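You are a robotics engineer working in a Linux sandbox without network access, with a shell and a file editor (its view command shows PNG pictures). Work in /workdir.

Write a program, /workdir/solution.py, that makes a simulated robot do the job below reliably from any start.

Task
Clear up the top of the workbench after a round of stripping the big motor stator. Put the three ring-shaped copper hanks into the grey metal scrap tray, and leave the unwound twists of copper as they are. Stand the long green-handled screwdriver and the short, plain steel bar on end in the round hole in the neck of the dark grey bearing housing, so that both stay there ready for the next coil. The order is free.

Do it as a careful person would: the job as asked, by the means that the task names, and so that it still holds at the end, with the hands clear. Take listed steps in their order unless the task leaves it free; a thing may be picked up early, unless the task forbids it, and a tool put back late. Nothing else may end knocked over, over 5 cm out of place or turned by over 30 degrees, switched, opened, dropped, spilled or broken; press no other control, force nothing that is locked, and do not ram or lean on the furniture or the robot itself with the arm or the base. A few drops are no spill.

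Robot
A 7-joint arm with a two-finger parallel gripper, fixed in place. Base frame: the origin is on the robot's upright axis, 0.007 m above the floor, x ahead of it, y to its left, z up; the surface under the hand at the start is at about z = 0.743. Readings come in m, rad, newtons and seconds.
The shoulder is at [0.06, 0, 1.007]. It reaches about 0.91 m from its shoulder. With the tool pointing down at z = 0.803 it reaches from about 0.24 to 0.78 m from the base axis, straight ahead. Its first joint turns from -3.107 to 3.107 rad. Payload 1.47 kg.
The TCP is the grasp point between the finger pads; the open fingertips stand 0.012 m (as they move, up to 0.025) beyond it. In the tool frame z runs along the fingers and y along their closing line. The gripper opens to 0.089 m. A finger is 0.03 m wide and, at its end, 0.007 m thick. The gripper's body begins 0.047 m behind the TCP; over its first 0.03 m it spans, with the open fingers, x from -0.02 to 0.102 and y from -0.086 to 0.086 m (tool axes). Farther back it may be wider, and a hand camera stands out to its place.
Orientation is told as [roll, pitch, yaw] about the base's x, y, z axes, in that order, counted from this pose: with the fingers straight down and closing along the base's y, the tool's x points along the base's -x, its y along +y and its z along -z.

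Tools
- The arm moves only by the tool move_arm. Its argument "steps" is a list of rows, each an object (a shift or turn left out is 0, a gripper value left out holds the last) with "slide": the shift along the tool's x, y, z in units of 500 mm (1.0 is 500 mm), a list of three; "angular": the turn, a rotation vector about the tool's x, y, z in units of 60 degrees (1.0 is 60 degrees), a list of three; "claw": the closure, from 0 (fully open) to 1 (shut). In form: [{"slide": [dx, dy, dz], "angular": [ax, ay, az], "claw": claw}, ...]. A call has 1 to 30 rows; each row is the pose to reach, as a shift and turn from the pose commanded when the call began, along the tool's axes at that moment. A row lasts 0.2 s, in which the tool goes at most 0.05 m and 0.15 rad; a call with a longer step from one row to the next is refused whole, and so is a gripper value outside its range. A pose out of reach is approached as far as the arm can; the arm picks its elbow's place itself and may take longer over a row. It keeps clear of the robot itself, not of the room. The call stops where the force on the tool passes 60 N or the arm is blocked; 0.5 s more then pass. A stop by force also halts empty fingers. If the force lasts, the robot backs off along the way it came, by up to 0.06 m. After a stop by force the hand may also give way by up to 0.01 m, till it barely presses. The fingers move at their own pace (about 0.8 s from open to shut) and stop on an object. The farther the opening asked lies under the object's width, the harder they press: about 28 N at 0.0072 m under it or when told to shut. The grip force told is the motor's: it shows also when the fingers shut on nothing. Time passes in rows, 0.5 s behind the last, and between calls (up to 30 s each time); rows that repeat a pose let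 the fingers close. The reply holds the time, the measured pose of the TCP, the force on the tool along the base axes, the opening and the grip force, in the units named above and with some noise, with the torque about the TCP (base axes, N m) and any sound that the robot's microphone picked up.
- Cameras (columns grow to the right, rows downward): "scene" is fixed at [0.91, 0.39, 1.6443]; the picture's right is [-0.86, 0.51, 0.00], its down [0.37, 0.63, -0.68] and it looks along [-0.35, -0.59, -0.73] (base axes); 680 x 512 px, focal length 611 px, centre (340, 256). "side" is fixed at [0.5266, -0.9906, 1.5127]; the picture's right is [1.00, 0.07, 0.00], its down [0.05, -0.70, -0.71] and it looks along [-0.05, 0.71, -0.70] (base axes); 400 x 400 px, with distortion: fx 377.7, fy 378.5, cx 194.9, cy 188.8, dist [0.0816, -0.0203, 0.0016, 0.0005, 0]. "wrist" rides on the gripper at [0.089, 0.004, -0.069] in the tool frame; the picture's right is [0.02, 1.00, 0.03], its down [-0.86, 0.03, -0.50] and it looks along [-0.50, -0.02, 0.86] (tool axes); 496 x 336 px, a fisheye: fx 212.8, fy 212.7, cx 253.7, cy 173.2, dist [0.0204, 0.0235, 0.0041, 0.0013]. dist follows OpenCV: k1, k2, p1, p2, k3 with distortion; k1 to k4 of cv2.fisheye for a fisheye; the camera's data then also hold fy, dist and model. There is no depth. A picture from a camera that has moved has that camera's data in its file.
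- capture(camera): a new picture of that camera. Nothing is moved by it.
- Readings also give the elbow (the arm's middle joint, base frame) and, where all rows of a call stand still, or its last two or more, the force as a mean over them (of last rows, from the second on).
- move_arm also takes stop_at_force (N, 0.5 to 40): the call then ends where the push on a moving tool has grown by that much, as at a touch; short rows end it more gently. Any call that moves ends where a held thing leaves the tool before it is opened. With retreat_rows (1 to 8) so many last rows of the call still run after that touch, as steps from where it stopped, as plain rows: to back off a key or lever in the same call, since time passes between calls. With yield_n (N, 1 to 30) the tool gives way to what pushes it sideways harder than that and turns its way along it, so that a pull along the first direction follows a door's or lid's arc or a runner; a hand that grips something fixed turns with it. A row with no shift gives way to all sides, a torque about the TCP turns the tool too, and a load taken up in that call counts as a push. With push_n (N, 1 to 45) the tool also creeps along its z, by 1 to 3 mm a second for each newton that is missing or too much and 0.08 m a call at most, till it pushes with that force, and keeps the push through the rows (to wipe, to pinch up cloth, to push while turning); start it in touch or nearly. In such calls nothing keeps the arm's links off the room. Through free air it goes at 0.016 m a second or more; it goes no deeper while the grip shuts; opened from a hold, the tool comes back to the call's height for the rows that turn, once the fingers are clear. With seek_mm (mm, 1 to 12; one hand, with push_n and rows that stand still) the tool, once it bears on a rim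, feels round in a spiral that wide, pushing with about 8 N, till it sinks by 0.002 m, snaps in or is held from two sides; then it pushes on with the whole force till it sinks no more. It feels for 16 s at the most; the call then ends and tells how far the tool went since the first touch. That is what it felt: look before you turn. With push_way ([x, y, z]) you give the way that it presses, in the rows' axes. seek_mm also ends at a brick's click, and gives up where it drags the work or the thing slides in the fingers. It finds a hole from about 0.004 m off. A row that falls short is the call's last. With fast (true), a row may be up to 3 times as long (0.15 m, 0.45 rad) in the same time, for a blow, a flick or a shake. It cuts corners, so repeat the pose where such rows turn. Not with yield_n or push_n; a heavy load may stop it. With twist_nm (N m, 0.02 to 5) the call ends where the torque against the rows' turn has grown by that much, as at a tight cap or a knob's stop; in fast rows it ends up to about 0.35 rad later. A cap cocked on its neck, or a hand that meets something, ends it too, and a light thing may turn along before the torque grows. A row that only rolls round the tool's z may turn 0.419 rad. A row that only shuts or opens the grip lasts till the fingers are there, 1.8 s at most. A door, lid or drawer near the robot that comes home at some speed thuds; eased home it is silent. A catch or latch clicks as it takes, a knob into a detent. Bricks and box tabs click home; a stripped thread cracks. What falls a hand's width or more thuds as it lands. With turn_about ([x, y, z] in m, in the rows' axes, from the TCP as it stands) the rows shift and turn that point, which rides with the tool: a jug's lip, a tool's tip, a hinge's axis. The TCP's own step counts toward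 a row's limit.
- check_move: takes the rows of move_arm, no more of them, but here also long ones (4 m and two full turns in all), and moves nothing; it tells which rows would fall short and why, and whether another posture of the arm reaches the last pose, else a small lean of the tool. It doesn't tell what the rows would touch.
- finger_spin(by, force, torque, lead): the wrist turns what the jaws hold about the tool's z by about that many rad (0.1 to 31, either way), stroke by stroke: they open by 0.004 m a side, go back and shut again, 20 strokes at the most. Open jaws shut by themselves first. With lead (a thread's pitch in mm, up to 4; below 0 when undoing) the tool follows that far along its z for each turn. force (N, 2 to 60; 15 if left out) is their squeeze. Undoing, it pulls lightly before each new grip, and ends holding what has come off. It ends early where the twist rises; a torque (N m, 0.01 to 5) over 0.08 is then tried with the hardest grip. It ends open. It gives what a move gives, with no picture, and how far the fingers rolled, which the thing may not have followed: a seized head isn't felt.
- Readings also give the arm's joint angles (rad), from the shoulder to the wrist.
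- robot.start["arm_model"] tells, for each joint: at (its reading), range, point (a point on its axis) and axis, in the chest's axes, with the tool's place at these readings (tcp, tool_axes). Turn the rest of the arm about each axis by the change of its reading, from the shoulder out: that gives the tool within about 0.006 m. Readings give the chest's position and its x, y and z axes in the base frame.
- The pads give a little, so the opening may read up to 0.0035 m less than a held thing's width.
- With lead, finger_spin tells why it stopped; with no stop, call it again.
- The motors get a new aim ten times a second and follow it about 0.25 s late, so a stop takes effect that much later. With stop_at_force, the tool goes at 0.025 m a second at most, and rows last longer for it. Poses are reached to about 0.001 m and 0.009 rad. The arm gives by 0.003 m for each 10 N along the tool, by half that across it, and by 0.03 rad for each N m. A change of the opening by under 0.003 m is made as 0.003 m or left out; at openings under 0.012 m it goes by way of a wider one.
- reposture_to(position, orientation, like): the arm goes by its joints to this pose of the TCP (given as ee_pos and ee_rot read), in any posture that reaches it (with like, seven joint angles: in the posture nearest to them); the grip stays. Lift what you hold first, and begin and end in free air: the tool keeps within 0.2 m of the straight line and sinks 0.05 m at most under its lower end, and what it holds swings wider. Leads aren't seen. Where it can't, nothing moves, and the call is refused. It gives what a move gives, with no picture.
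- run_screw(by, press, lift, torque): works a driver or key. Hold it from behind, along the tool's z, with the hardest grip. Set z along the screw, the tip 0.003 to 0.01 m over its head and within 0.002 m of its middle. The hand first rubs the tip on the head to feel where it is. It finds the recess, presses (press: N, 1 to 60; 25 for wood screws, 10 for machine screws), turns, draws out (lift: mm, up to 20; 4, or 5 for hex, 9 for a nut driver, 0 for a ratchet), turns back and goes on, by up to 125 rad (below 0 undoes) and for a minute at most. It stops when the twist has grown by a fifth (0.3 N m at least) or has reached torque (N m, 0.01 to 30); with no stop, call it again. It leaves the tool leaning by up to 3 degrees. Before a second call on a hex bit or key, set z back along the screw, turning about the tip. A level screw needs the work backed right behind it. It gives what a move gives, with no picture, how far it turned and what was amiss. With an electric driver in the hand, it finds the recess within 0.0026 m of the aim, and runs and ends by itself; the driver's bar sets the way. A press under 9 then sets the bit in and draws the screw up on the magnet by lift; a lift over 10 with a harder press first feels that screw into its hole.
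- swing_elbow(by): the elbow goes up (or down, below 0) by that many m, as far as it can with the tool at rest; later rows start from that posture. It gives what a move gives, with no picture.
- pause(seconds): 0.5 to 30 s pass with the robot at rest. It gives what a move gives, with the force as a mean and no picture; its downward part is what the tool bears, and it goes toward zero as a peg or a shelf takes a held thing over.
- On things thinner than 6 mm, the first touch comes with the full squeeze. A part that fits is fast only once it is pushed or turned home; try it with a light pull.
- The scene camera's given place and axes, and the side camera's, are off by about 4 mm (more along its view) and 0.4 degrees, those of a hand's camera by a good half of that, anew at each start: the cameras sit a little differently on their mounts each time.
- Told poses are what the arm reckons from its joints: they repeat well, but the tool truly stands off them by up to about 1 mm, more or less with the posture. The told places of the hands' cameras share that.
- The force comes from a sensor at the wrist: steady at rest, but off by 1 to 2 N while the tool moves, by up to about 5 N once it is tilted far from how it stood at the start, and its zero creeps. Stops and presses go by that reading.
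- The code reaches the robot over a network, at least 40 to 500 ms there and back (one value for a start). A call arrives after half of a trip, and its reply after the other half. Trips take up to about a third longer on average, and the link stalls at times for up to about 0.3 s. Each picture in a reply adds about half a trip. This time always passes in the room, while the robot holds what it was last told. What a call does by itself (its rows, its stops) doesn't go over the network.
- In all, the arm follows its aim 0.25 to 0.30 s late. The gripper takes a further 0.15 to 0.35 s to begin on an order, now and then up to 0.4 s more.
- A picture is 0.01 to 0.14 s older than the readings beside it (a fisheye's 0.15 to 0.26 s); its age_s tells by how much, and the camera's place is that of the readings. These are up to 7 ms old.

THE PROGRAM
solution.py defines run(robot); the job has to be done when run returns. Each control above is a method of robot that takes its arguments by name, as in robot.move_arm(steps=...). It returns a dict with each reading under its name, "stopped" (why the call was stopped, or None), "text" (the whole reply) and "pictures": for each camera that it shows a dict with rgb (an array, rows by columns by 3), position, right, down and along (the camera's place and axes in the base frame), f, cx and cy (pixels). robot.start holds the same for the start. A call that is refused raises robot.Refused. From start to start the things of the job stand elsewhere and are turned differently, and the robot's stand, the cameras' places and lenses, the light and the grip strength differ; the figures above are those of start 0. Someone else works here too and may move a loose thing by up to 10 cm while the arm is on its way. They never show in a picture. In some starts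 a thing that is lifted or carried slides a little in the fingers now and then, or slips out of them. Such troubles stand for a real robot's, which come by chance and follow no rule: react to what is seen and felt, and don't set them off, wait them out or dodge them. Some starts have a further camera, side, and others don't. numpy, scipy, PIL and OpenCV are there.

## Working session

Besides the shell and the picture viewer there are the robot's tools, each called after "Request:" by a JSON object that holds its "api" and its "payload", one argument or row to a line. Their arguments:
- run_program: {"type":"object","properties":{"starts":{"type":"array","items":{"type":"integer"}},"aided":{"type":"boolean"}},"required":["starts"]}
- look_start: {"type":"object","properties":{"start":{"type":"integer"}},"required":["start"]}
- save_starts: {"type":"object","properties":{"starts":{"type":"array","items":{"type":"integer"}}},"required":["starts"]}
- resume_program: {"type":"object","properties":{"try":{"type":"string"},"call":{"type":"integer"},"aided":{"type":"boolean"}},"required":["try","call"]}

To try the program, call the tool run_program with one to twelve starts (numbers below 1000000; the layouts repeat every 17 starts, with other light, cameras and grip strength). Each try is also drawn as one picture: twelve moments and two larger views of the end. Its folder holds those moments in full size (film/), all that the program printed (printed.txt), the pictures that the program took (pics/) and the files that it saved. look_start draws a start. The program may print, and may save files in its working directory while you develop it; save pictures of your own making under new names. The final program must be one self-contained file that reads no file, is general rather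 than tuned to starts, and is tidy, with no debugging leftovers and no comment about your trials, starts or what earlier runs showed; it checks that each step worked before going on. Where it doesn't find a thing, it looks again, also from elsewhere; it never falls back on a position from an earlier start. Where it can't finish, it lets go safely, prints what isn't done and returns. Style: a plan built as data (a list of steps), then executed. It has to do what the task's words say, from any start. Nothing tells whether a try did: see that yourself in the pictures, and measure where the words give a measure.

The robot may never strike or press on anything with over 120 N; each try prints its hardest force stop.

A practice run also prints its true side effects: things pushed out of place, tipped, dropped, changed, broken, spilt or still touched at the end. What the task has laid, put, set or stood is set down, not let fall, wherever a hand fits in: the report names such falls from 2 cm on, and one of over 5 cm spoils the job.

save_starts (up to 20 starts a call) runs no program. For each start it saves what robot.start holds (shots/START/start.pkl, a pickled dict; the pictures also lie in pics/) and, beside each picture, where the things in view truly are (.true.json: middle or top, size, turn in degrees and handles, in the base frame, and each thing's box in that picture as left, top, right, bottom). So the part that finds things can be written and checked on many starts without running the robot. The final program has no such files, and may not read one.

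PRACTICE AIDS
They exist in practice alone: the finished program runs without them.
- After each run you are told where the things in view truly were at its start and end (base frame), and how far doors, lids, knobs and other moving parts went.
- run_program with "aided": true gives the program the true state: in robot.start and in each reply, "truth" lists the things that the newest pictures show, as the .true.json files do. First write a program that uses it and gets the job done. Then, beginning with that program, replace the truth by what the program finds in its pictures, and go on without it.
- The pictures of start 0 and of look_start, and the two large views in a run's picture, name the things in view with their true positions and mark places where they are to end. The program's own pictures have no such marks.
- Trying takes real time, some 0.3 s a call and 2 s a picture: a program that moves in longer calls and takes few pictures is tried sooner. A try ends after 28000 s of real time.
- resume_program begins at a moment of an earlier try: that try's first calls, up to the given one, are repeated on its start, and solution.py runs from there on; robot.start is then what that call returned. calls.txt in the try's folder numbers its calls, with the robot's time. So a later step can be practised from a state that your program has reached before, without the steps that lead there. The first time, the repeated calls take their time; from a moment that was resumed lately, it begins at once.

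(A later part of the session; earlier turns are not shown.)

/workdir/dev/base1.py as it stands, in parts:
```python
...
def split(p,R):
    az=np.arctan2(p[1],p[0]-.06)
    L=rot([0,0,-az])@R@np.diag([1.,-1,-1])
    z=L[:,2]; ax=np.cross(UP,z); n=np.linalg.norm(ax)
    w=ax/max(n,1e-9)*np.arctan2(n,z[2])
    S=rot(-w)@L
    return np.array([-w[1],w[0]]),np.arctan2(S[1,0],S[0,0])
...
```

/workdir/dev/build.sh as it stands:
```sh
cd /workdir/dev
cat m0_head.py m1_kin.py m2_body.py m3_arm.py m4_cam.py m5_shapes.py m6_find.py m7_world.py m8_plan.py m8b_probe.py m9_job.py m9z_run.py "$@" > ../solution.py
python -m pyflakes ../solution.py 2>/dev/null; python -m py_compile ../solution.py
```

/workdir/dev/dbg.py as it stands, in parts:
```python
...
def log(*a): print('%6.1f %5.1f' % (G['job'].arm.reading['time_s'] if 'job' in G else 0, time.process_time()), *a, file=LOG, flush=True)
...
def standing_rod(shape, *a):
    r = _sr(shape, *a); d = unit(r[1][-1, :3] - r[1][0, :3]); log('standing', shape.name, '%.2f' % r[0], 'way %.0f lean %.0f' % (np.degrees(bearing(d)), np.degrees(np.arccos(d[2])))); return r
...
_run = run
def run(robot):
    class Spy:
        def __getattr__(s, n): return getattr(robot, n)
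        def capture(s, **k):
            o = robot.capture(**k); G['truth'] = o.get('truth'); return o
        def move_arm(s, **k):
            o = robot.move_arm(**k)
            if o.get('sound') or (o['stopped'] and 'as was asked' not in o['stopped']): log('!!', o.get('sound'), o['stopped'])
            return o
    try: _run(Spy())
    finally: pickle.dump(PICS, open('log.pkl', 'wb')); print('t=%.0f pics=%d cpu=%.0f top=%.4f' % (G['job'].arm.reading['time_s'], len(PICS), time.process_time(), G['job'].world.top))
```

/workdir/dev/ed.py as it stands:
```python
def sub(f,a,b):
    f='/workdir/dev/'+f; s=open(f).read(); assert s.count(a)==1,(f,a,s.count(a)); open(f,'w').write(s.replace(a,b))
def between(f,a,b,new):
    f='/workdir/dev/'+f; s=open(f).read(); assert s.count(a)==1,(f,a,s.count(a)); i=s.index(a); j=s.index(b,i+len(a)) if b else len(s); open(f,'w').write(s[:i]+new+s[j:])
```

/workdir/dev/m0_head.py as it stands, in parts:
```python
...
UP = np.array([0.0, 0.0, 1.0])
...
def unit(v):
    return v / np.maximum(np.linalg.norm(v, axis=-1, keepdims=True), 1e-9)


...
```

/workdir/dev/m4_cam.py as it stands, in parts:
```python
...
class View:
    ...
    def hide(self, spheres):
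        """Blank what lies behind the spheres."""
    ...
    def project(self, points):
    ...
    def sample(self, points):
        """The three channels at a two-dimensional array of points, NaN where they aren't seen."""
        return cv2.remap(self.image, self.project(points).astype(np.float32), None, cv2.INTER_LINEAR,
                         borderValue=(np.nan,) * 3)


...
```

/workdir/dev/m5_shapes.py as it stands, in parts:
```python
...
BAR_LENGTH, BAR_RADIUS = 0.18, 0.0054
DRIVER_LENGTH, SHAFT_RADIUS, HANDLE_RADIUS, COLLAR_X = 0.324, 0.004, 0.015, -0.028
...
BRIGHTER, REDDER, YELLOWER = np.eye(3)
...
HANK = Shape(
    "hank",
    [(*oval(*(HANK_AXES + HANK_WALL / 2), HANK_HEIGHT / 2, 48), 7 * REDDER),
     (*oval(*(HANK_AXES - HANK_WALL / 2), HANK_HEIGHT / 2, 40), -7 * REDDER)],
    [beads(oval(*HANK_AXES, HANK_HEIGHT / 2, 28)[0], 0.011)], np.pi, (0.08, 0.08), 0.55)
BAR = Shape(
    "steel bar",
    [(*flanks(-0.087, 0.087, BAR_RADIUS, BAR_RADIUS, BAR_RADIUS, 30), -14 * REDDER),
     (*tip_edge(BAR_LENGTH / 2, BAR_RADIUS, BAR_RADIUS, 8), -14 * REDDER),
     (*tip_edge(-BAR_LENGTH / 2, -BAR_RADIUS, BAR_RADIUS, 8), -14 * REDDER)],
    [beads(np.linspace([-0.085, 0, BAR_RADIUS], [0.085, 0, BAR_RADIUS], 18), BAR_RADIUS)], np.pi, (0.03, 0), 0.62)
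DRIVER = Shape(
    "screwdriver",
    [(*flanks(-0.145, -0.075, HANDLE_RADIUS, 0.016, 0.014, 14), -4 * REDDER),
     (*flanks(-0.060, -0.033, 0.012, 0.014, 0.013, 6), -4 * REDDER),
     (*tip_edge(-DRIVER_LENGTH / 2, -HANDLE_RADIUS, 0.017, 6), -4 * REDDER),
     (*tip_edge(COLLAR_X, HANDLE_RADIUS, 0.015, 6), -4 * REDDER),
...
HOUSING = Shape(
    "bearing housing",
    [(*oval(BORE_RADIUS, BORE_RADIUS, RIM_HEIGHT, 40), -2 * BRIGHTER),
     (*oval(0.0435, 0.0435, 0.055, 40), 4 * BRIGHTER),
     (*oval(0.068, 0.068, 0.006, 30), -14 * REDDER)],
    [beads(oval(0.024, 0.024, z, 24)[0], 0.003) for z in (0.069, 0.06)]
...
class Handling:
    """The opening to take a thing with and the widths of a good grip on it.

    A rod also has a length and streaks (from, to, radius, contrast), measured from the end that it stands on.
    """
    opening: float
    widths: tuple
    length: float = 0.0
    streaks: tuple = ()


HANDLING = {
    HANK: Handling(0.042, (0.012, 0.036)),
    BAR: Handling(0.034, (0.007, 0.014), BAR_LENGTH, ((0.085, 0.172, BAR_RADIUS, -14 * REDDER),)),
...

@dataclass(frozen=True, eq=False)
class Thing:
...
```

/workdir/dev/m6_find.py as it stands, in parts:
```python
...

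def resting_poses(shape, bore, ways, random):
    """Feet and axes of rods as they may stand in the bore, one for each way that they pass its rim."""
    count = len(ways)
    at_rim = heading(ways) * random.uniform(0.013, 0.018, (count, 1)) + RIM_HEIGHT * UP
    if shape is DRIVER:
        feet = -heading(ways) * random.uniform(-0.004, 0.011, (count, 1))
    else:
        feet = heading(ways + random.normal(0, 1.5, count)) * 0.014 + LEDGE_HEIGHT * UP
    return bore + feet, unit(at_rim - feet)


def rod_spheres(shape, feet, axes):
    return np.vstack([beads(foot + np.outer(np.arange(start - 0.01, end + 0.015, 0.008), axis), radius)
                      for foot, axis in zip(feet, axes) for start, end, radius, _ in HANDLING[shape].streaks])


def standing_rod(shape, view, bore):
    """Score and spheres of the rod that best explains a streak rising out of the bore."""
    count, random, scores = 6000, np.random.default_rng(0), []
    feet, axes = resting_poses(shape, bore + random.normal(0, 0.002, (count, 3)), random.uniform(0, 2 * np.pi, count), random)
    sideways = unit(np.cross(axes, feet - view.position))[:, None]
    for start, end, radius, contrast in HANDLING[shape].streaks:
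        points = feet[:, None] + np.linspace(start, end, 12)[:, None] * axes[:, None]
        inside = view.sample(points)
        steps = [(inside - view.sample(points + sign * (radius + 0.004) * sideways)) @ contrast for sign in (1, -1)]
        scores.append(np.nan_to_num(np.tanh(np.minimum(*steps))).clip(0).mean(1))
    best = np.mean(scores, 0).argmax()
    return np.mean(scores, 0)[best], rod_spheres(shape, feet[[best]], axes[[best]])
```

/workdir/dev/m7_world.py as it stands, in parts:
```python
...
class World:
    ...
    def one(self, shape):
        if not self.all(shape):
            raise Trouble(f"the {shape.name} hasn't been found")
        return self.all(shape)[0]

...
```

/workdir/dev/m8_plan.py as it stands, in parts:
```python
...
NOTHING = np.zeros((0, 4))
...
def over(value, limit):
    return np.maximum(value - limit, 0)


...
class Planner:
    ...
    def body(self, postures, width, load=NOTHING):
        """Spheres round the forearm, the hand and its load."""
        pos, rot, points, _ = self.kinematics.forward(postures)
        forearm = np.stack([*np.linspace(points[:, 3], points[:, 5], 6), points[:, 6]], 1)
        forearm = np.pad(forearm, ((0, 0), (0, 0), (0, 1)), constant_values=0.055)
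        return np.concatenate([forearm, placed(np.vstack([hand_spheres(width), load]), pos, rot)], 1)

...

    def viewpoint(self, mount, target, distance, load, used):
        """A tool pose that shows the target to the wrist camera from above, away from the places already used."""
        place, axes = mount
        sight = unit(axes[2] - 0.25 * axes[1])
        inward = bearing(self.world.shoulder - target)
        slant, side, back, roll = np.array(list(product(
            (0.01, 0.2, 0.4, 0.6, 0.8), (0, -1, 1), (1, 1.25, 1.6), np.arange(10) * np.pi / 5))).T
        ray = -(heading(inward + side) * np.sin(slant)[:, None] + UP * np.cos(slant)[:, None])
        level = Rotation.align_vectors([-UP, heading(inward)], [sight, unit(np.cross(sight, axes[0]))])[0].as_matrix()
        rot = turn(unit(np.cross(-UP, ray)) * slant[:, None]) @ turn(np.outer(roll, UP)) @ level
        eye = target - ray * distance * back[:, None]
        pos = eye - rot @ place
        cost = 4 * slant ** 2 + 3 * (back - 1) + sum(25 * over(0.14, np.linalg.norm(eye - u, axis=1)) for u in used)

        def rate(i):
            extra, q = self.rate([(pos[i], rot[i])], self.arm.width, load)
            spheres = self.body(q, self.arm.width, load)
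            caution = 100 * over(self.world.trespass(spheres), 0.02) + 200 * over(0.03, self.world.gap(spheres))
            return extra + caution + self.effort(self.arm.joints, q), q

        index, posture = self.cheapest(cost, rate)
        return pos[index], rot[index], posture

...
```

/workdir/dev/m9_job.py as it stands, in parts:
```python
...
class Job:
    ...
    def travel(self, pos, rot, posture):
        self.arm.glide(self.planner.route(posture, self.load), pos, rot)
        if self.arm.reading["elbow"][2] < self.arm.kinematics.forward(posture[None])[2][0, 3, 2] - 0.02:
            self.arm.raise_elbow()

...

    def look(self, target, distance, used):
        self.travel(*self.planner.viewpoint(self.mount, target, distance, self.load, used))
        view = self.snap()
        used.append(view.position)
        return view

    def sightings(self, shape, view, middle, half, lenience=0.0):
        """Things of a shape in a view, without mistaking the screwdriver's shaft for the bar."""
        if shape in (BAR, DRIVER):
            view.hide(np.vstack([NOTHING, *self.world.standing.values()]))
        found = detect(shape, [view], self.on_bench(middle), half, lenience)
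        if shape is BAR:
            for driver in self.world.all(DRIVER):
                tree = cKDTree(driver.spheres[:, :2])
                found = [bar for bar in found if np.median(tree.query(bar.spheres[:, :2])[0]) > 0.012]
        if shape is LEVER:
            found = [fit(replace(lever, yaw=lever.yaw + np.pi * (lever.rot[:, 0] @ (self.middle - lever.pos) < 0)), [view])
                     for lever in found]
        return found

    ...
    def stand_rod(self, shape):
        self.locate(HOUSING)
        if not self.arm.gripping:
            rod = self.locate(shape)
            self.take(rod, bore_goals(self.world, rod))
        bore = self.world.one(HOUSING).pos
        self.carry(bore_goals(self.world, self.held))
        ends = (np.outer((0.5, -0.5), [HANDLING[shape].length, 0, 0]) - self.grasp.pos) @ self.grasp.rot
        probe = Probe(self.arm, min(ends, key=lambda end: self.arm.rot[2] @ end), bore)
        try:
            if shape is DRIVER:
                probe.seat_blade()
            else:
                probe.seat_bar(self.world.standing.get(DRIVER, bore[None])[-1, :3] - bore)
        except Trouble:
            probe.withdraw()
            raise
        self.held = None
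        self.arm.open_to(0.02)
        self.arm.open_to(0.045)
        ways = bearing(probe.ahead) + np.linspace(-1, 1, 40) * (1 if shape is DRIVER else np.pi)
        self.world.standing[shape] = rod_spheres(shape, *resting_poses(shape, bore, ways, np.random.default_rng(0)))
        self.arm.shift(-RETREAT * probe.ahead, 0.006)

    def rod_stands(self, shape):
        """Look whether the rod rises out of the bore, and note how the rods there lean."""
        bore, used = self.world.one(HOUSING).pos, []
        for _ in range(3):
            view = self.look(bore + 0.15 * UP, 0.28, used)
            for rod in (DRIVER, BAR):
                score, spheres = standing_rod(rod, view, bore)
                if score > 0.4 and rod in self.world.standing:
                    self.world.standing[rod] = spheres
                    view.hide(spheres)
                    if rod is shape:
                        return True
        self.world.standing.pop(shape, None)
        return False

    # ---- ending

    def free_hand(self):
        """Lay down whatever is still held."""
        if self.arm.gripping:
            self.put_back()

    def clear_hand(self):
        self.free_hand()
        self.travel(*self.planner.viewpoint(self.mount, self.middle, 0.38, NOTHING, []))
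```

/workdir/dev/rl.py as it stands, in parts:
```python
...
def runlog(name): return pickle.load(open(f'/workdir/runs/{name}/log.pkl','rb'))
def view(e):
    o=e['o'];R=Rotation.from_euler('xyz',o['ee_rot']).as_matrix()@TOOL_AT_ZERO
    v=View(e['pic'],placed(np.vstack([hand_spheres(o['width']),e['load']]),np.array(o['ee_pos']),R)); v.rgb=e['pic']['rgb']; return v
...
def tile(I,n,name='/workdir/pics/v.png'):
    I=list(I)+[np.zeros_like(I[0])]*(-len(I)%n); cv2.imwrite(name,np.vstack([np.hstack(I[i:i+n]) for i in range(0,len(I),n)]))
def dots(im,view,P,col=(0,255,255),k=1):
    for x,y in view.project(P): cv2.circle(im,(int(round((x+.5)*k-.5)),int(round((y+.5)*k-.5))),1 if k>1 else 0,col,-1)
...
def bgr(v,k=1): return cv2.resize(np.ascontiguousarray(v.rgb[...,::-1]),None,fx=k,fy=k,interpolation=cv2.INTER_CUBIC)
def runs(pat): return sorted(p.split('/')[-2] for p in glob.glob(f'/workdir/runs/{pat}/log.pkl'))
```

View /workdir/pics/v.png

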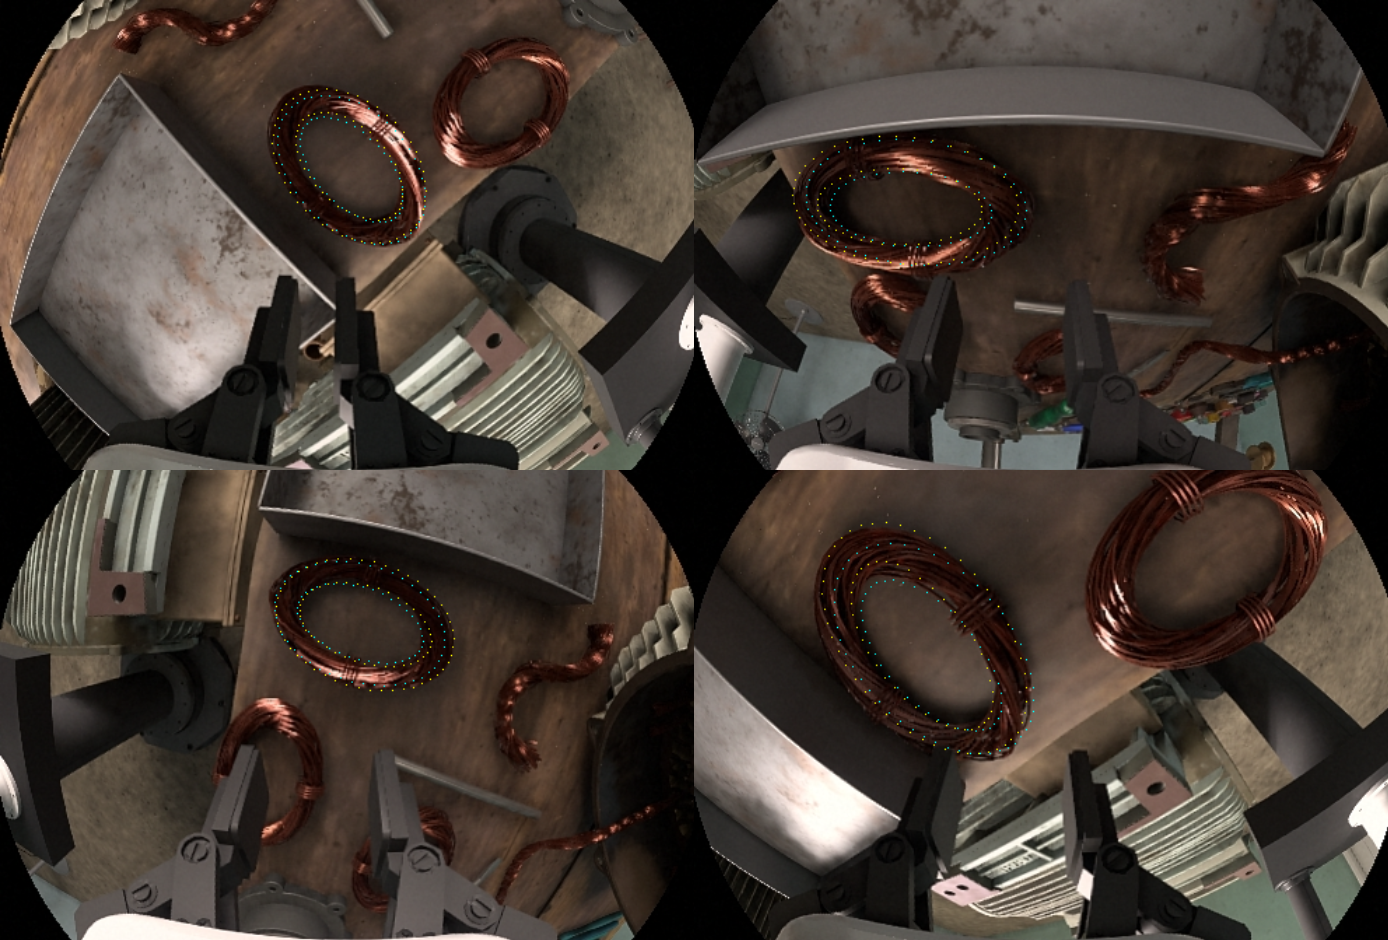

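```bash
cd /workdir/dev; python - <<'E'
from ed import *
sub('m5_shapes.py','Handling(0.042, (0.012, 0.036))','Handling(0.054, (0.012, 0.04))')
sub('m5_shapes.py','np.pi, (0.08, 0.08), 0.55','np.pi, (0.06, 0.06), 0.55')
sub('dbg.py',"    try: _run(Spy())\n","""    spy = Spy()
    if not robot.start.get('pictures'):
        print('resumed', list(robot.start))
        spy.start = dict(robot.start); spy.start.update(robot.pause(seconds=1))
        spy.start['pictures'] = {c: robot.capture(camera=c)['pictures'][c] for c in ('scene', 'wrist')}
    try: _run(spy)
""")
E
sh build.sh dbg.py
```

```text
(no output)
```

Request:
{"api": "resume_program", "payload": {
  "try": "021_start6",
  "call": 62,
  "aided": true
}}

```text
start 6: the program ran to its end; ended at 541 s after 166 calls; force stops 0; side effects: none; picture: runs/023_start6/film.png
truly, at the start (base frame, m): tied copper hank middle [0.198, 0.637, 0.769], turned -144.0 degrees; copper scrap tray top [0.036, 0.822, 0.76], turned -42.0 degrees; tied copper hank middle [0.288, 0.499, 0.769], turned -49.0 degrees; tied copper hank middle [0.403, 0.555, 0.769], turned -33.0 degrees; flat screwdriver middle [0.526, 0.489, 0.769], turned 115.0 degrees; steel bar middle [0.36, 0.651, 0.763], turned 36.0 degrees; press lever middle [0.605, 0.228, 0.937], turned to -0.0 degrees (shut 0.0, open 100.0); bearing housing middle [0.434, 0.397, 0.794], turned -53.0 degrees; press ram middle [0.665, 0.15, 0.859], slid to -0.0 (shut 0.0, open 0.038); bolt and nut middle [0.627, 0.264, 0.765], turned -79.0 degrees; bolt and nut middle [0.641, 0.318, 0.765], turned -64.0 degrees; rubber sealing ring middle [0.623, 0.375, 0.759], turned -42.0 degrees; bolt and nut middle [0.673, 0.335, 0.766], turned -59.0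 degrees; marker pen middle [0.702, 0.306, 0.765], turned -127.0 degrees; hex nut middle [0.659, 0.458, 0.762], turned -31.0 degrees; 21 mm shim ring middle [0.656, 0.479, 0.759], turned 15.0 degrees
truly, at the end (base frame, m): tied copper hank middle [-0.05, 0.816, 0.772], turned -64.0 degrees; copper scrap tray top [0.036, 0.822, 0.76], turned -42.0 degrees; tied copper hank middle [0.062, 0.731, 0.772], turned -74.0 degrees; tied copper hank middle [0.125, 0.823, 0.772], turned -37.0 degrees; flat screwdriver middle [0.465, 0.359, 0.909], turned 131.0 degrees; bearing housing bore top [0.434, 0.396, 0.773], turned -53.0 degrees; steel bar middle [0.441, 0.41, 0.864], turned 5.0 degrees; pulled copper coil middle [0.309, 0.754, 0.766]; bearing housing middle [0.434, 0.396, 0.794], turned -53.0 degrees; half drawn copper coil middle [0.502, 0.724, 0.793]; copper scrap tray middle [0.036, 0.822, 0.784], turned -42.0 degrees
truly, parts that move: press lever turns from 0 (shut) to 100 (open) degrees: -0 at the start, -0 to -0 on the way, -0 at the end; press ram slides from 0 (shut) to 38 (open) mm: -0 at the start, -0 to -0 on the way, -0 at the end
resumed ['stopped', 'text', 'time_s', 'ee_pos', 'ee_rot', 'ft_force', 'torque', 'width', 'gripper_force', 'joint angles', 'elbow', "joints allow a turn about the tool's z of", 'chest position', 'chest axes', 'truth', 'pictures', 'arm_model']
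All done.
t=541 pics=29 cpu=19 top=0.7570
```

```bash
cd /workdir; grep -E "take|stowed" runs/023_start6/log.txt | cut -c1-150; grep -h standing runs/02[1-3]*/log.txt | awk '{$1="";$2="";print}' | sort | awk '{printf "%s;",$0}' | sed 's/standing//g; s/way [-0-9]*//g; s/screwdriver/D/g; s/steel bar/B/g; s/  */ /g'
```

```text
 247.0  12.0 take [<hank [0.052 0.75  0.757] 17 [1.048 1.059] 0.92> .] -> None
 299.0  13.6 take [<hank [0.261 0.511 0.757] 131 [1.058 1.056] 0.94> .] -> None
 344.2  15.4 take [<hank [0.405 0.553 0.757] 146 [1.03  1.059] 0.90> .] -> None
 399.8  17.5 take [<screwdriver [0.527 0.486 0.757] 115 [1.011 1.   ] 0.93> .] -> None
 498.9  18.8 take [<steel bar [0.361 0.649 0.757] 35 [1.011 1.   ] 0.96> .] -> None
 D 0.43 lean 17; D 0.44 lean 18; D 0.44 lean 17; D 0.44 lean 15; D 0.45 lean 14; D 0.48 lean 21; D 0.49 lean 11; D 0.50 lean 13; D 0.50 lean 13; D 0.52 lean 17; D 0.52 lean 13; D 0.53 lean 20; D 0.58 lean 21; D 0.58 lean 21; D 0.58 lean 21; D 0.58 lean 21; D 0.61 lean 18; D 0.61 lean 20; D 0.62 lean 18; D 0.62 lean 18; D 0.63 lean 20; D 0.64 lean 20; D 0.64 lean 20; D 0.65 lean 20; D 0.65 lean 20; D 0.67 lean 21; D 0.82 lean 16; B 0.40 lean 3; B 0.50 lean 2; B 0.61 lean 3; B 0.64 lean 1; B 0.68 lean 1; B 0.68 lean 3; B 0.72 lean 3; B 0.72 lean 5; B 0.74 lean 2; B 0.76 lean 3; B 0.77 lean 1; B 0.84 lean 2; B 0.88 lean 1; B 0.90 lean 1;
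```

Request:
{"api": "run_program", "payload": {
  "starts": [11,12,13,14,15,16],
  "aided": true
}}

```text
start 11: the program ran to its end; ended at 332 s after 160 calls; force stops 0; side effects: none; picture: runs/024_start11/film.png
truly, at the start (base frame, m): tied copper hank middle [0.704, 0.267, 0.754], turned -18.0 degrees; copper scrap tray top [0.704, 0.5, 0.745], turned -93.0 degrees; tied copper hank middle [0.665, 0.129, 0.754], turned -83.0 degrees; tied copper hank middle [0.779, 0.046, 0.754], turned -91.0 degrees; flat screwdriver middle [0.812, -0.082, 0.754], turned 61.0 degrees; steel bar middle [0.828, 0.14, 0.748], turned -15.0 degrees; press lever middle [0.659, -0.318, 0.922], turned to -0.0 degrees (shut 0.0, open 100.0); press ram middle [0.637, -0.414, 0.844], slid to -0.0 (shut 0.0, open 0.038); bearing housing middle [0.685, -0.077, 0.779], turned -78.0 degrees; bolt and nut middle [0.719, -0.268, 0.751], turned -117.0 degrees
truly, at the end (base frame, m): tied copper hank middle [0.635, 0.424, 0.757], turned -118.0 degrees; copper scrap tray top [0.704, 0.5, 0.745], turned -93.0 degrees; tied copper hank middle [0.637, 0.551, 0.757], turned 58.0 degrees; tied copper hank middle [0.75, 0.407, 0.757], turned -153.0 degrees; flat screwdriver middle [0.668, -0.123, 0.894], turned 73.0 degrees; steel bar middle [0.698, -0.071, 0.849], turned 32.0 degrees; bearing housing middle [0.685, -0.077, 0.779], turned -78.0 degrees; pulled copper coil middle [0.875, 0.245, 0.751]; half drawn copper coil middle [0.975, 0.077, 0.778]; press lever middle [0.659, -0.318, 0.922], turned to -0.0 degrees (shut 0.0, open 100.0)
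truly, parts that move: press lever turns from 0 (shut) to 100 (open) degrees: -0 at the start, -0 to -0 on the way, -0 at the end; press ram slides from 0 (shut) to 38 (open) mm: -0 at the start, -0 to -0 on the way, -0 at the end
All done.
t=332 pics=27 cpu=19 top=0.7435

start 12: the program ran to its end; ended at 376 s after 179 calls; force stops 0; side effects: none; picture: runs/024_start12/film.png
truly, at the start (base frame, m): tied copper hank middle [0.612, -0.331, 0.768], turned -52.0 degrees; copper scrap tray top [0.808, -0.148, 0.758], turned -141.0 degrees; tied copper hank middle [0.471, -0.367, 0.768], turned -146.0 degrees; tied copper hank middle [0.512, -0.491, 0.768], turned -127.0 degrees; flat screwdriver middle [0.439, -0.602, 0.768], turned 17.0 degrees; steel bar middle [0.609, -0.468, 0.761], turned -63.0 degrees; press lever middle [0.153, -0.642, 0.935], turned to -0.0 degrees (shut 0.0, open 100.0); press ram middle [0.067, -0.689, 0.858], slid to -0.0 (shut 0.0, open 0.038); bearing housing middle [0.346, -0.502, 0.792], turned -137.0 degrees; bolt and nut middle [0.195, -0.662, 0.764], turned -147.0 degrees; bolt and nut middle [0.236, -0.692, 0.764], turned -163.0 degrees; bolt and nut middle [0.248, -0.726, 0.782], turned -129.0 degrees; rubber sealing ring middle [0.295, -0.684, 0.758], turned -141.0 degrees
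truly, at the end (base frame, m): tied copper hank middle [0.704, -0.158, 0.771], turned -111.0 degrees; copper scrap tray top [0.808, -0.148, 0.758], turned -141.0 degrees; tied copper hank middle [0.834, -0.075, 0.771], turned -21.0 degrees; tied copper hank middle [0.817, -0.194, 0.771], turned -170.0 degrees; flat screwdriver middle [0.303, -0.521, 0.907], turned 24.0 degrees; bearing housing bore top [0.346, -0.502, 0.771], turned -137.0 degrees; steel bar middle [0.357, -0.51, 0.862], turned 103.0 degrees; pulled copper coil middle [0.719, -0.434, 0.764]; bearing housing middle [0.346, -0.502, 0.792], turned -137.0 degrees; half drawn copper coil middle [0.659, -0.619, 0.791]; burnt copper coil middle [0.9, -0.528, 0.979]; copper scrap tray middle [0.808, -0.148, 0.785], turned -141.0 degrees; burnt copper coil middle [0.917, -0.501, 0.917]; burnt copper coil middle [0.91, -0.506, 0.879]
truly, parts that move: press lever turns from 0 (shut) to 100 (open) degrees: -0 at the start, -0 to -0 on the way, -0 at the end; press ram slides from 0 (shut) to 38 (open) mm: -0 at the start, -0 to -0 on the way, -0 at the end
put hank 3 of 3 into the tray: it has left the fingers
All done.
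t=376 pics=32 cpu=19 top=0.7567

start 13: the program ran to its end; ended at 354 s after 179 calls; force stops 0; side effects: none; picture: runs/024_start13/film.png
truly, at the start (base frame, m): tied copper hank middle [0.577, -0.277, 0.752], turned -62.0 degrees; copper scrap tray top [0.8, -0.132, 0.744], turned -140.0 degrees; tied copper hank middle [0.465, -0.346, 0.752], turned -147.0 degrees; tied copper hank middle [0.487, -0.464, 0.752], turned -137.0 degrees; flat screwdriver middle [0.414, -0.569, 0.753], turned 14.0 degrees; bearing housing bore top [0.341, -0.46, 0.757], turned -132.0 degrees; steel bar middle [0.588, -0.43, 0.747], turned -62.0 degrees; bearing housing middle [0.341, -0.46, 0.777], turned -132.0 degrees; pulled copper coil middle [0.697, -0.393, 0.75]; half drawn copper coil middle [0.642, -0.58, 0.777]
truly, at the end (base frame, m): tied copper hank middle [0.752, -0.106, 0.755], turned -13.0 degrees; copper scrap tray top [0.801, -0.132, 0.744], turned -140.0 degrees; tied copper hank middle [0.763, -0.228, 0.755], turned -177.0 degrees; tied copper hank middle [0.844, -0.042, 0.755], turned 165.0 degrees; flat screwdriver middle [0.3, -0.483, 0.893], turned 29.0 degrees; bearing housing bore top [0.341, -0.46, 0.757], turned -132.0 degrees; steel bar middle [0.341, -0.445, 0.847], turned -86.0 degrees; pulled copper coil middle [0.697, -0.393, 0.75]; burnt copper coil middle [0.881, -0.482, 0.964]; burnt copper coil middle [0.867, -0.533, 1.001]; half drawn copper coil middle [0.642, -0.58, 0.777]; bearing housing middle [0.341, -0.46, 0.777], turned -132.0 degrees; burnt copper coil middle [0.897, -0.454, 0.902]; motor stator middle [0.854, -0.575, 0.95], turned -111.0 degrees; burnt copper coil middle [0.889, -0.46,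 0.864]; burnt copper coil middle [0.845, -0.607, 0.987]
truly, parts that move: press lever turns from 0 (shut) to 100 (open) degrees: -0 at the start, -0 to -0 on the way, -0 at the end; press ram slides from 0 (shut) to 38 (open) mm: -0 at the start, -0 to -0 on the way, -0 at the end
All done.
t=354 pics=34 cpu=21 top=0.7415

start 14: the program ran to its end; ended at 353 s after 162 calls; force stops 0; side effects: none; picture: runs/024_start14/film.png
truly, at the start (base frame, m): tied copper hank middle [0.152, 0.596, 0.768], turned 43.0 degrees; copper scrap tray top [-0.02, 0.776, 0.76], turned -41.0 degrees; tied copper hank middle [0.226, 0.482, 0.768], turned -28.0 degrees; tied copper hank middle [0.356, 0.523, 0.768], turned -47.0 degrees; flat screwdriver middle [0.477, 0.468, 0.769], turned 114.0 degrees; bearing housing bore top [0.379, 0.372, 0.772], turned -32.0 degrees; steel bar middle [0.309, 0.615, 0.762], turned 37.0 degrees; press lever middle [0.565, 0.199, 0.936], turned to -0.0 degrees (shut 0.0, open 100.0); press ram middle [0.628, 0.123, 0.859], slid to -0.0 (shut 0.0, open 0.038); bolt and nut middle [0.583, 0.237, 0.774], turned 131.0 degrees; bearing housing middle [0.379, 0.372, 0.793], turned -32.0 degrees; bolt and nut middle [0.599, 0.29, 0.776], turned 127.0 degrees; rubber sealing ring middle [0.58, 0.347, 0.759], turned -41.0 degrees; bolt and nut middle [0.631, 0.308, 0.765], turned -58.0 degrees; 21 mm shim ring middle [0.564, 0.414, 0.759], turned -35.0 degrees; marker pen middle [0.66, 0.28, 0.765], turned -125.0 degrees
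truly, at the end (base frame, m): tied copper hank middle [0.035, 0.688, 0.771], turned 20.0 degrees; copper scrap tray top [-0.02, 0.776, 0.76], turned -41.0 degrees; tied copper hank middle [-0.077, 0.762, 0.771], turned 111.0 degrees; tied copper hank middle [0.022, 0.794, 0.771], turned -34.0 degrees; flat screwdriver middle [0.411, 0.337, 0.909], turned 132.0 degrees; bearing housing bore top [0.379, 0.372, 0.772], turned -32.0 degrees; steel bar middle [0.385, 0.385, 0.863], turned 31.0 degrees; pulled copper coil middle [0.254, 0.716, 0.766]; burnt copper coil middle [0.313, 0.912, 0.98]; burnt copper coil middle [0.366, 0.907, 1.016]; half drawn copper coil middle [0.448, 0.692, 0.793]; burnt copper coil middle [0.283, 0.923, 0.918]; bearing housing middle [0.379, 0.372, 0.793], turned -32.0 degrees; burnt copper coil middle [0.29, 0.917, 0.88]; motor stator middle [0.409, 0.9, 0.966], turned -11.0 degrees; burnt copper coil middle [0.442, 0.896, 1.003]
truly, parts that move: press lever turns from 0 (shut) to 100 (open) degrees: -0 at the start, -0 to -0 on the way, -0 at the end; press ram slides from 0 (shut) to 38 (open) mm: -0 at the start, -0 to -0 on the way, -0 at the end
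All done.
t=352 pics=28 cpu=20 top=0.7576

start 15: the program ran to its end; ended at 364 s after 165 calls; force stops 0; side effects: none; picture: runs/024_start15/film.png
truly, at the start (base frame, m): tied copper hank middle [0.67, 0.275, 0.752], turned 13.0 degrees; copper scrap tray top [0.71, 0.529, 0.744], turned -94.0 degrees; tied copper hank middle [0.643, 0.125, 0.752], turned -82.0 degrees; tied copper hank middle [0.768, 0.087, 0.752], turned -97.0 degrees; flat screwdriver middle [0.789, -0.055, 0.753], turned 59.0 degrees; steel bar middle [0.81, 0.166, 0.747], turned -16.0 degrees; press lever middle [0.63, -0.287, 0.921], turned to -0.0 degrees (shut 0.0, open 100.0); bearing housing middle [0.655, -0.044, 0.778], turned -77.0 degrees
truly, at the end (base frame, m): tied copper hank middle [0.649, 0.422, 0.755], turned -39.0 degrees; copper scrap tray top [0.71, 0.529, 0.744], turned -94.0 degrees; tied copper hank middle [0.651, 0.549, 0.755], turned 54.0 degrees; tied copper hank middle [0.77, 0.423, 0.755], turned -128.0 degrees; flat screwdriver middle [0.663, -0.092, 0.893], turned 98.0 degrees; steel bar middle [0.64, -0.045, 0.848], turned 137.0 degrees; bearing housing middle [0.655, -0.045, 0.778], turned -77.0 degrees; pulled copper coil middle [0.86, 0.271, 0.75]; half drawn copper coil middle [0.955, 0.1, 0.777]; press lever middle [0.63, -0.287, 0.921], turned to -0.0 degrees (shut 0.0, open 100.0)
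truly, parts that move: press lever turns from 0 (shut) to 100 (open) degrees: -0 at the start, -0 to -0 on the way, -0 at the end; press ram slides from 0 (shut) to 38 (open) mm: -0 at the start, -0 to -0 on the way, -0 at the end
put hank 1 of 3 into the tray: the hank isn't where it was
All done.
t=364 pics=29 cpu=21 top=0.7421

start 16: the program ran to its end; ended at 330 s after 160 calls; force stops 0; side effects: none; picture: runs/024_start16/film.png
truly, at the start (base frame, m): tied copper hank middle [0.588, -0.149, 0.761], turned -41.0 degrees; copper scrap tray top [0.771, 0.012, 0.753], turned -131.0 degrees; tied copper hank middle [0.469, -0.252, 0.761], turned -125.0 degrees; tied copper hank middle [0.521, -0.356, 0.761], turned -130.0 degrees; flat screwdriver middle [0.461, -0.481, 0.762], turned 25.0 degrees; bearing housing bore top [0.358, -0.398, 0.766], turned -118.0 degrees; steel bar middle [0.606, -0.315, 0.756], turned -53.0 degrees
truly, at the end (base frame, m): tied copper hank middle [0.677, -0.031, 0.764], turned -13.0 degrees; copper scrap tray top [0.771, 0.012, 0.753], turned -131.0 degrees; tied copper hank middle [0.792, 0.1, 0.764], turned -43.0 degrees; tied copper hank middle [0.817, -0.031, 0.764], turned -132.0 degrees; flat screwdriver middle [0.315, -0.421, 0.902], turned 30.0 degrees; bearing housing bore top [0.358, -0.398, 0.766], turned -118.0 degrees; steel bar middle [0.355, -0.384, 0.857], turned -87.0 degrees; pulled copper coil middle [0.709, -0.262, 0.759]; half drawn copper coil middle [0.682, -0.455, 0.786]; burnt copper coil middle [0.915, -0.293, 0.911]; motor stator middle [0.891, -0.418, 0.959], turned -102.0 degrees; burnt copper coil middle [0.909, -0.299, 0.874]; burnt copper coil middle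 [0.887, -0.451, 0.997]; bearing housing middle [0.358, -0.398, 0.787], turned -118.0 degrees; burnt copper coil middle [0.902, -0.32, 0.842]; burnt copper coil middle [0.87, -0.497, 0.948]
truly, parts that move: press lever turns from 0 (shut) to 100 (open) degrees: -0 at the start, -0 to -0 on the way, -0 at the end; press ram slides from 0 (shut) to 38 (open) mm: -0 at the start, -0 to -0 on the way, -0 at the end
All done.
t=330 pics=27 cpu=18 top=0.7511
```

```bash
cd /workdir/dev; python - <<'E'
from rl import *
I=[]
for r in runs('02[24]*'):
    L=runlog(r);e=L[-1];v=view(e);h=[t for t in e['things'] if t[0]=='bearing housing'][0][1]
    im=bgr(v,2);txt=''
    for sh in (DRIVER,BAR):
        s,sp=standing_rod(sh,v,h);dots(im,v,sp[::2,:3],k=2);v.hide(sp);txt+=' %.2f'%s
    c=(v.project(h+.15*UP)*2).astype(int);im=cv2.getRectSubPix(im,(360,330),tuple(map(float,c)));cv2.putText(im,r+txt,(5,15),0,.5,(255,255,255));I.append(im)
tile(I,4)
E
```

```text
(no output)
```

View /workdir/pics/v.png

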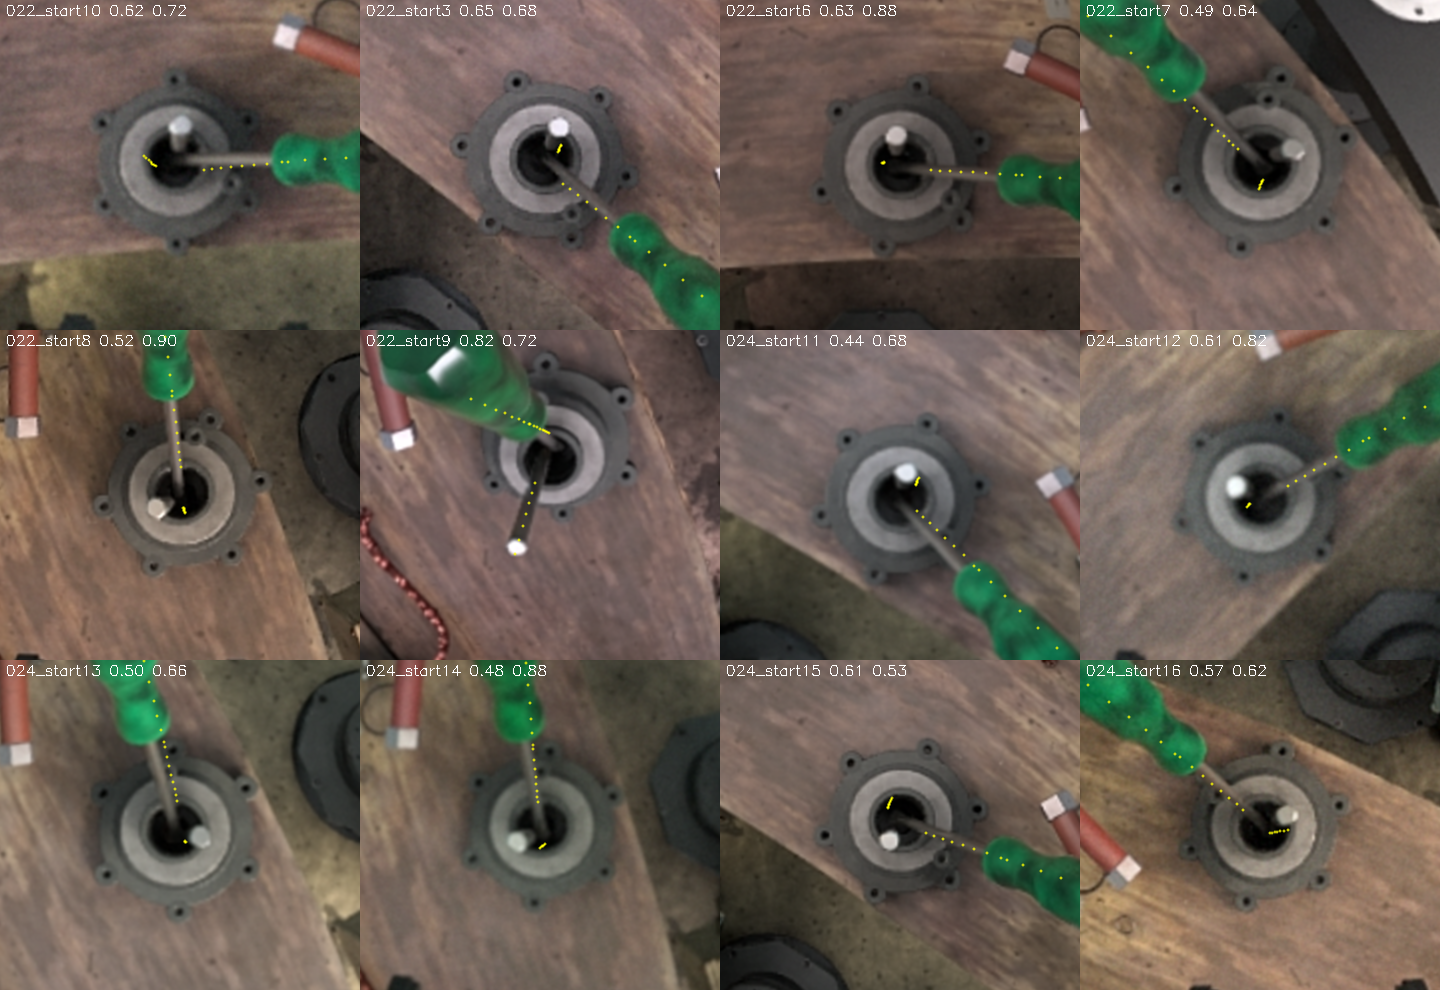

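```bash
cd /workdir/dev; python - <<'E'
from ed import *
between('m6_find.py','def rod_spheres(',None,'''def rod_spheres(shape, feet, axes):
    """The room that rods take when they stand on these feet along these axes."""
    along = HANDLING[shape].length / 2 - shape.body[:, 0]
    return np.vstack([np.column_stack([foot + np.outer(along, axis), shape.body[:, 3]]) for foot, axis in zip(feet, axes)])


def standing_rod(shape, view, bore):
    """Score and spheres of the rod that best explains a streak rising out of the bore, seen against the bench."""
    count, random, (start, end, radius, contrast) = 8000, np.random.default_rng(0), HANDLING[shape].streak
    feet, axes = resting_poses(shape, bore, random.uniform(0, 2 * np.pi, count))
    feet += random.normal(0, 0.0015, (count, 3))
    points = feet[:, None] + np.linspace(start, end, 16)[:, None] * axes[:, None]
    rays = points - view.position
    beside_housing = np.linalg.norm(view.position + rays * (bore - view.position)[2] / rays[..., 2:] - bore, axis=2) > 0.07
    sideways = unit(np.cross(axes[:, None], rays))
    steps = [view.sample(points + 0.5 * radius * side) - view.sample(points + (radius + 0.004) * side)
             for side in (sideways, -sideways)]
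    scores = (np.nan_to_num(np.tanh((steps @ contrast).min(0))) * beside_housing).mean(1)
    best = [scores.argmax()]
    return scores.max(), rod_spheres(shape, feet[best], axes[best])
''')
sub('m6_find.py','def resting_poses(shape, bore, ways, random):','def resting_poses(shape, bore, ways):')
sub('m6_find.py','    count = len(ways)\n','    count, random = len(ways), np.random.default_rng(1)\n')
between('m5_shapes.py','    A rod also has a length','@dataclass(frozen=True, eq=False)','''    A rod also has a length and a streak (from, to, radius, contrast) that shows when it stands, measured from its foot.
    """
    opening: float
    widths: tuple
    length: float = 0.0
    streak: tuple = ()


HANDLING = {
    HANK: Handling(0.054, (0.012, 0.04)),
    BAR: Handling(0.034, (0.007, 0.014), BAR_LENGTH, (0.105, 0.17, BAR_RADIUS, -14 * REDDER)),
    DRIVER: Handling(0.034, (0.005, 0.011), DRIVER_LENGTH, (0.2, 0.3, HANDLE_RADIUS, -4 * REDDER)),
}


''')
sub('m9_job.py',', ways, np.random.default_rng(0)))',', ways))')
between('m9_job.py','    def rod_stands(','    # ---- ending','''    def rod_stands(self, shape):
        """Look whether the rod rises out of the bore, and note how it leans. The bar shows only from the side."""
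        bore, used, standing = self.world.one(HOUSING).pos, [], self.world.standing
        for slant in (0.7, 0.7, 0.7) if shape is BAR else (0, 0.4, 0.7):
            view = self.look(bore + 0.15 * UP, 0.28, used, slant)
            view.hide(np.vstack([NOTHING] + [standing[rod] for rod in standing if rod is not shape]))
            score, spheres = standing_rod(shape, view, bore)
            if score > 0.55:
                standing[shape] = spheres
                return True
        standing.pop(shape, None)
        return False

''')
sub('m9_job.py','''    def look(self, target, distance, used):
        self.travel(*self.planner.viewpoint(self.mount, target, distance, self.load, used))''','''    def look(self, target, distance, used, slant=0.0):
        self.travel(*self.planner.viewpoint(self.mount, target, distance, slant, self.load, used))''')
sub('m9_job.py','self.middle, 0.38, NOTHING, []','self.middle, 0.38, 0, NOTHING, []')
sub('m8_plan.py','def viewpoint(self, mount, target, distance, load, used):\n        """A tool pose that shows the target to the wrist camera from above,','def viewpoint(self, mount, target, distance, best_slant, load, used):\n        """A tool pose that shows the target to the wrist camera,')
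sub('m8_plan.py','cost = 4 * slant ** 2 + 3 * (back - 1) + sum(','cost = 4 * (slant - best_slant) ** 2 + 20 * over(best_slant - 0.1, slant) + 3 * (back - 1)\n        cost += sum(')
E
sh build.sh dbg.py
cat > st.py <<'E'
import re,glob,sys,collections,numpy as np
S=collections.defaultdict(list)
for f in sorted(glob.glob('/workdir/runs/%s/log.txt'%sys.argv[1])):
    n=0;step='';extra=[]
    for l in open(f):
        m=re.search(r'locate \[(.*?)( \.)?\] -> <.* ([\d.]+)>',l)
        if m: S[m[1]].append(float(m[3]))
        if 'PICTURE' in l: n+=1
        if 'STEP' in l: step=l.split('STEP')[1].strip();n=0
        if 'END' in l:
            usual=3 if 'bench' in step or 'hank' in step else 4 if 'stand' in step else 1
            if n>usual or 'False' in l: extra.append('%s:%d%s'%(step[:24],n,'F' if 'False' in l else ''))
    if extra: print(f.split('/')[-2],extra)
for k,v in S.items(): print(k,len(v),np.percentile(v,[0,5,25,50,100]).round(2))
E
python st.py '02[1-4]*'
```

```text
021_start0 ['find the scrap tray:3', 'stand the screwdriver in:5']
021_start1 ['find the press lever:4', 'find the scrap tray:4', 'put hank 2 of 3 into the:5']
021_start2 ['find the screwdriver:2', 'find the scrap tray:3']
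021_start3 ['find the press lever:4', 'find the scrap tray:3', 'put hank 3 of 3 into the:22F']
021_start4 ['find the scrap tray:3']
021_start6 ['find the bench:6', 'find the press lever:3', 'find the scrap tray:3', 'put hank 1 of 3 into the:5', 'put hank 3 of 3 into the:23F']
022_start10 ['find the scrap tray:3', 'put hank 1 of 3 into the:5']
022_start3 ['find the press lever:4', 'find the scrap tray:3']
022_start6 ['find the scrap tray:3']
022_start7 ['find the scrap tray:3']
022_start8 ['find the scrap tray:3', 'put hank 1 of 3 into the:9', 'put hank 3 of 3 into the:5', 'stand the steel bar in t:7']
022_start9 ['find the scrap tray:8', 'stand the steel bar in t:5']
023_start6 ['find the press lever:3', 'find the scrap tray:3']
024_start11 ['find the scrap tray:3']
024_start12 ['find the press lever:4', 'find the scrap tray:3', 'put hank 3 of 3 into the:5']
024_start13 ['find the press lever:4', 'find the steel bar:6', 'find the scrap tray:2']
024_start14 ['find the screwdriver:2', 'find the scrap tray:3']
024_start15 ['find the scrap tray:3', 'put hank 1 of 3 into the:5']
024_start16 ['find the bearing housing:3']
hank 85 [0.82 0.85 0.9  0.92 0.98]
scrap tray 56 [0.52 0.6  0.68 0.7  0.86]
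bearing housing 40 [0.48 0.79 0.83 0.85 0.91]
screwdriver 19 [0.93 0.93 0.94 0.97 0.98]
steel bar 20 [0.88 0.91 0.94 0.96 0.98]
```

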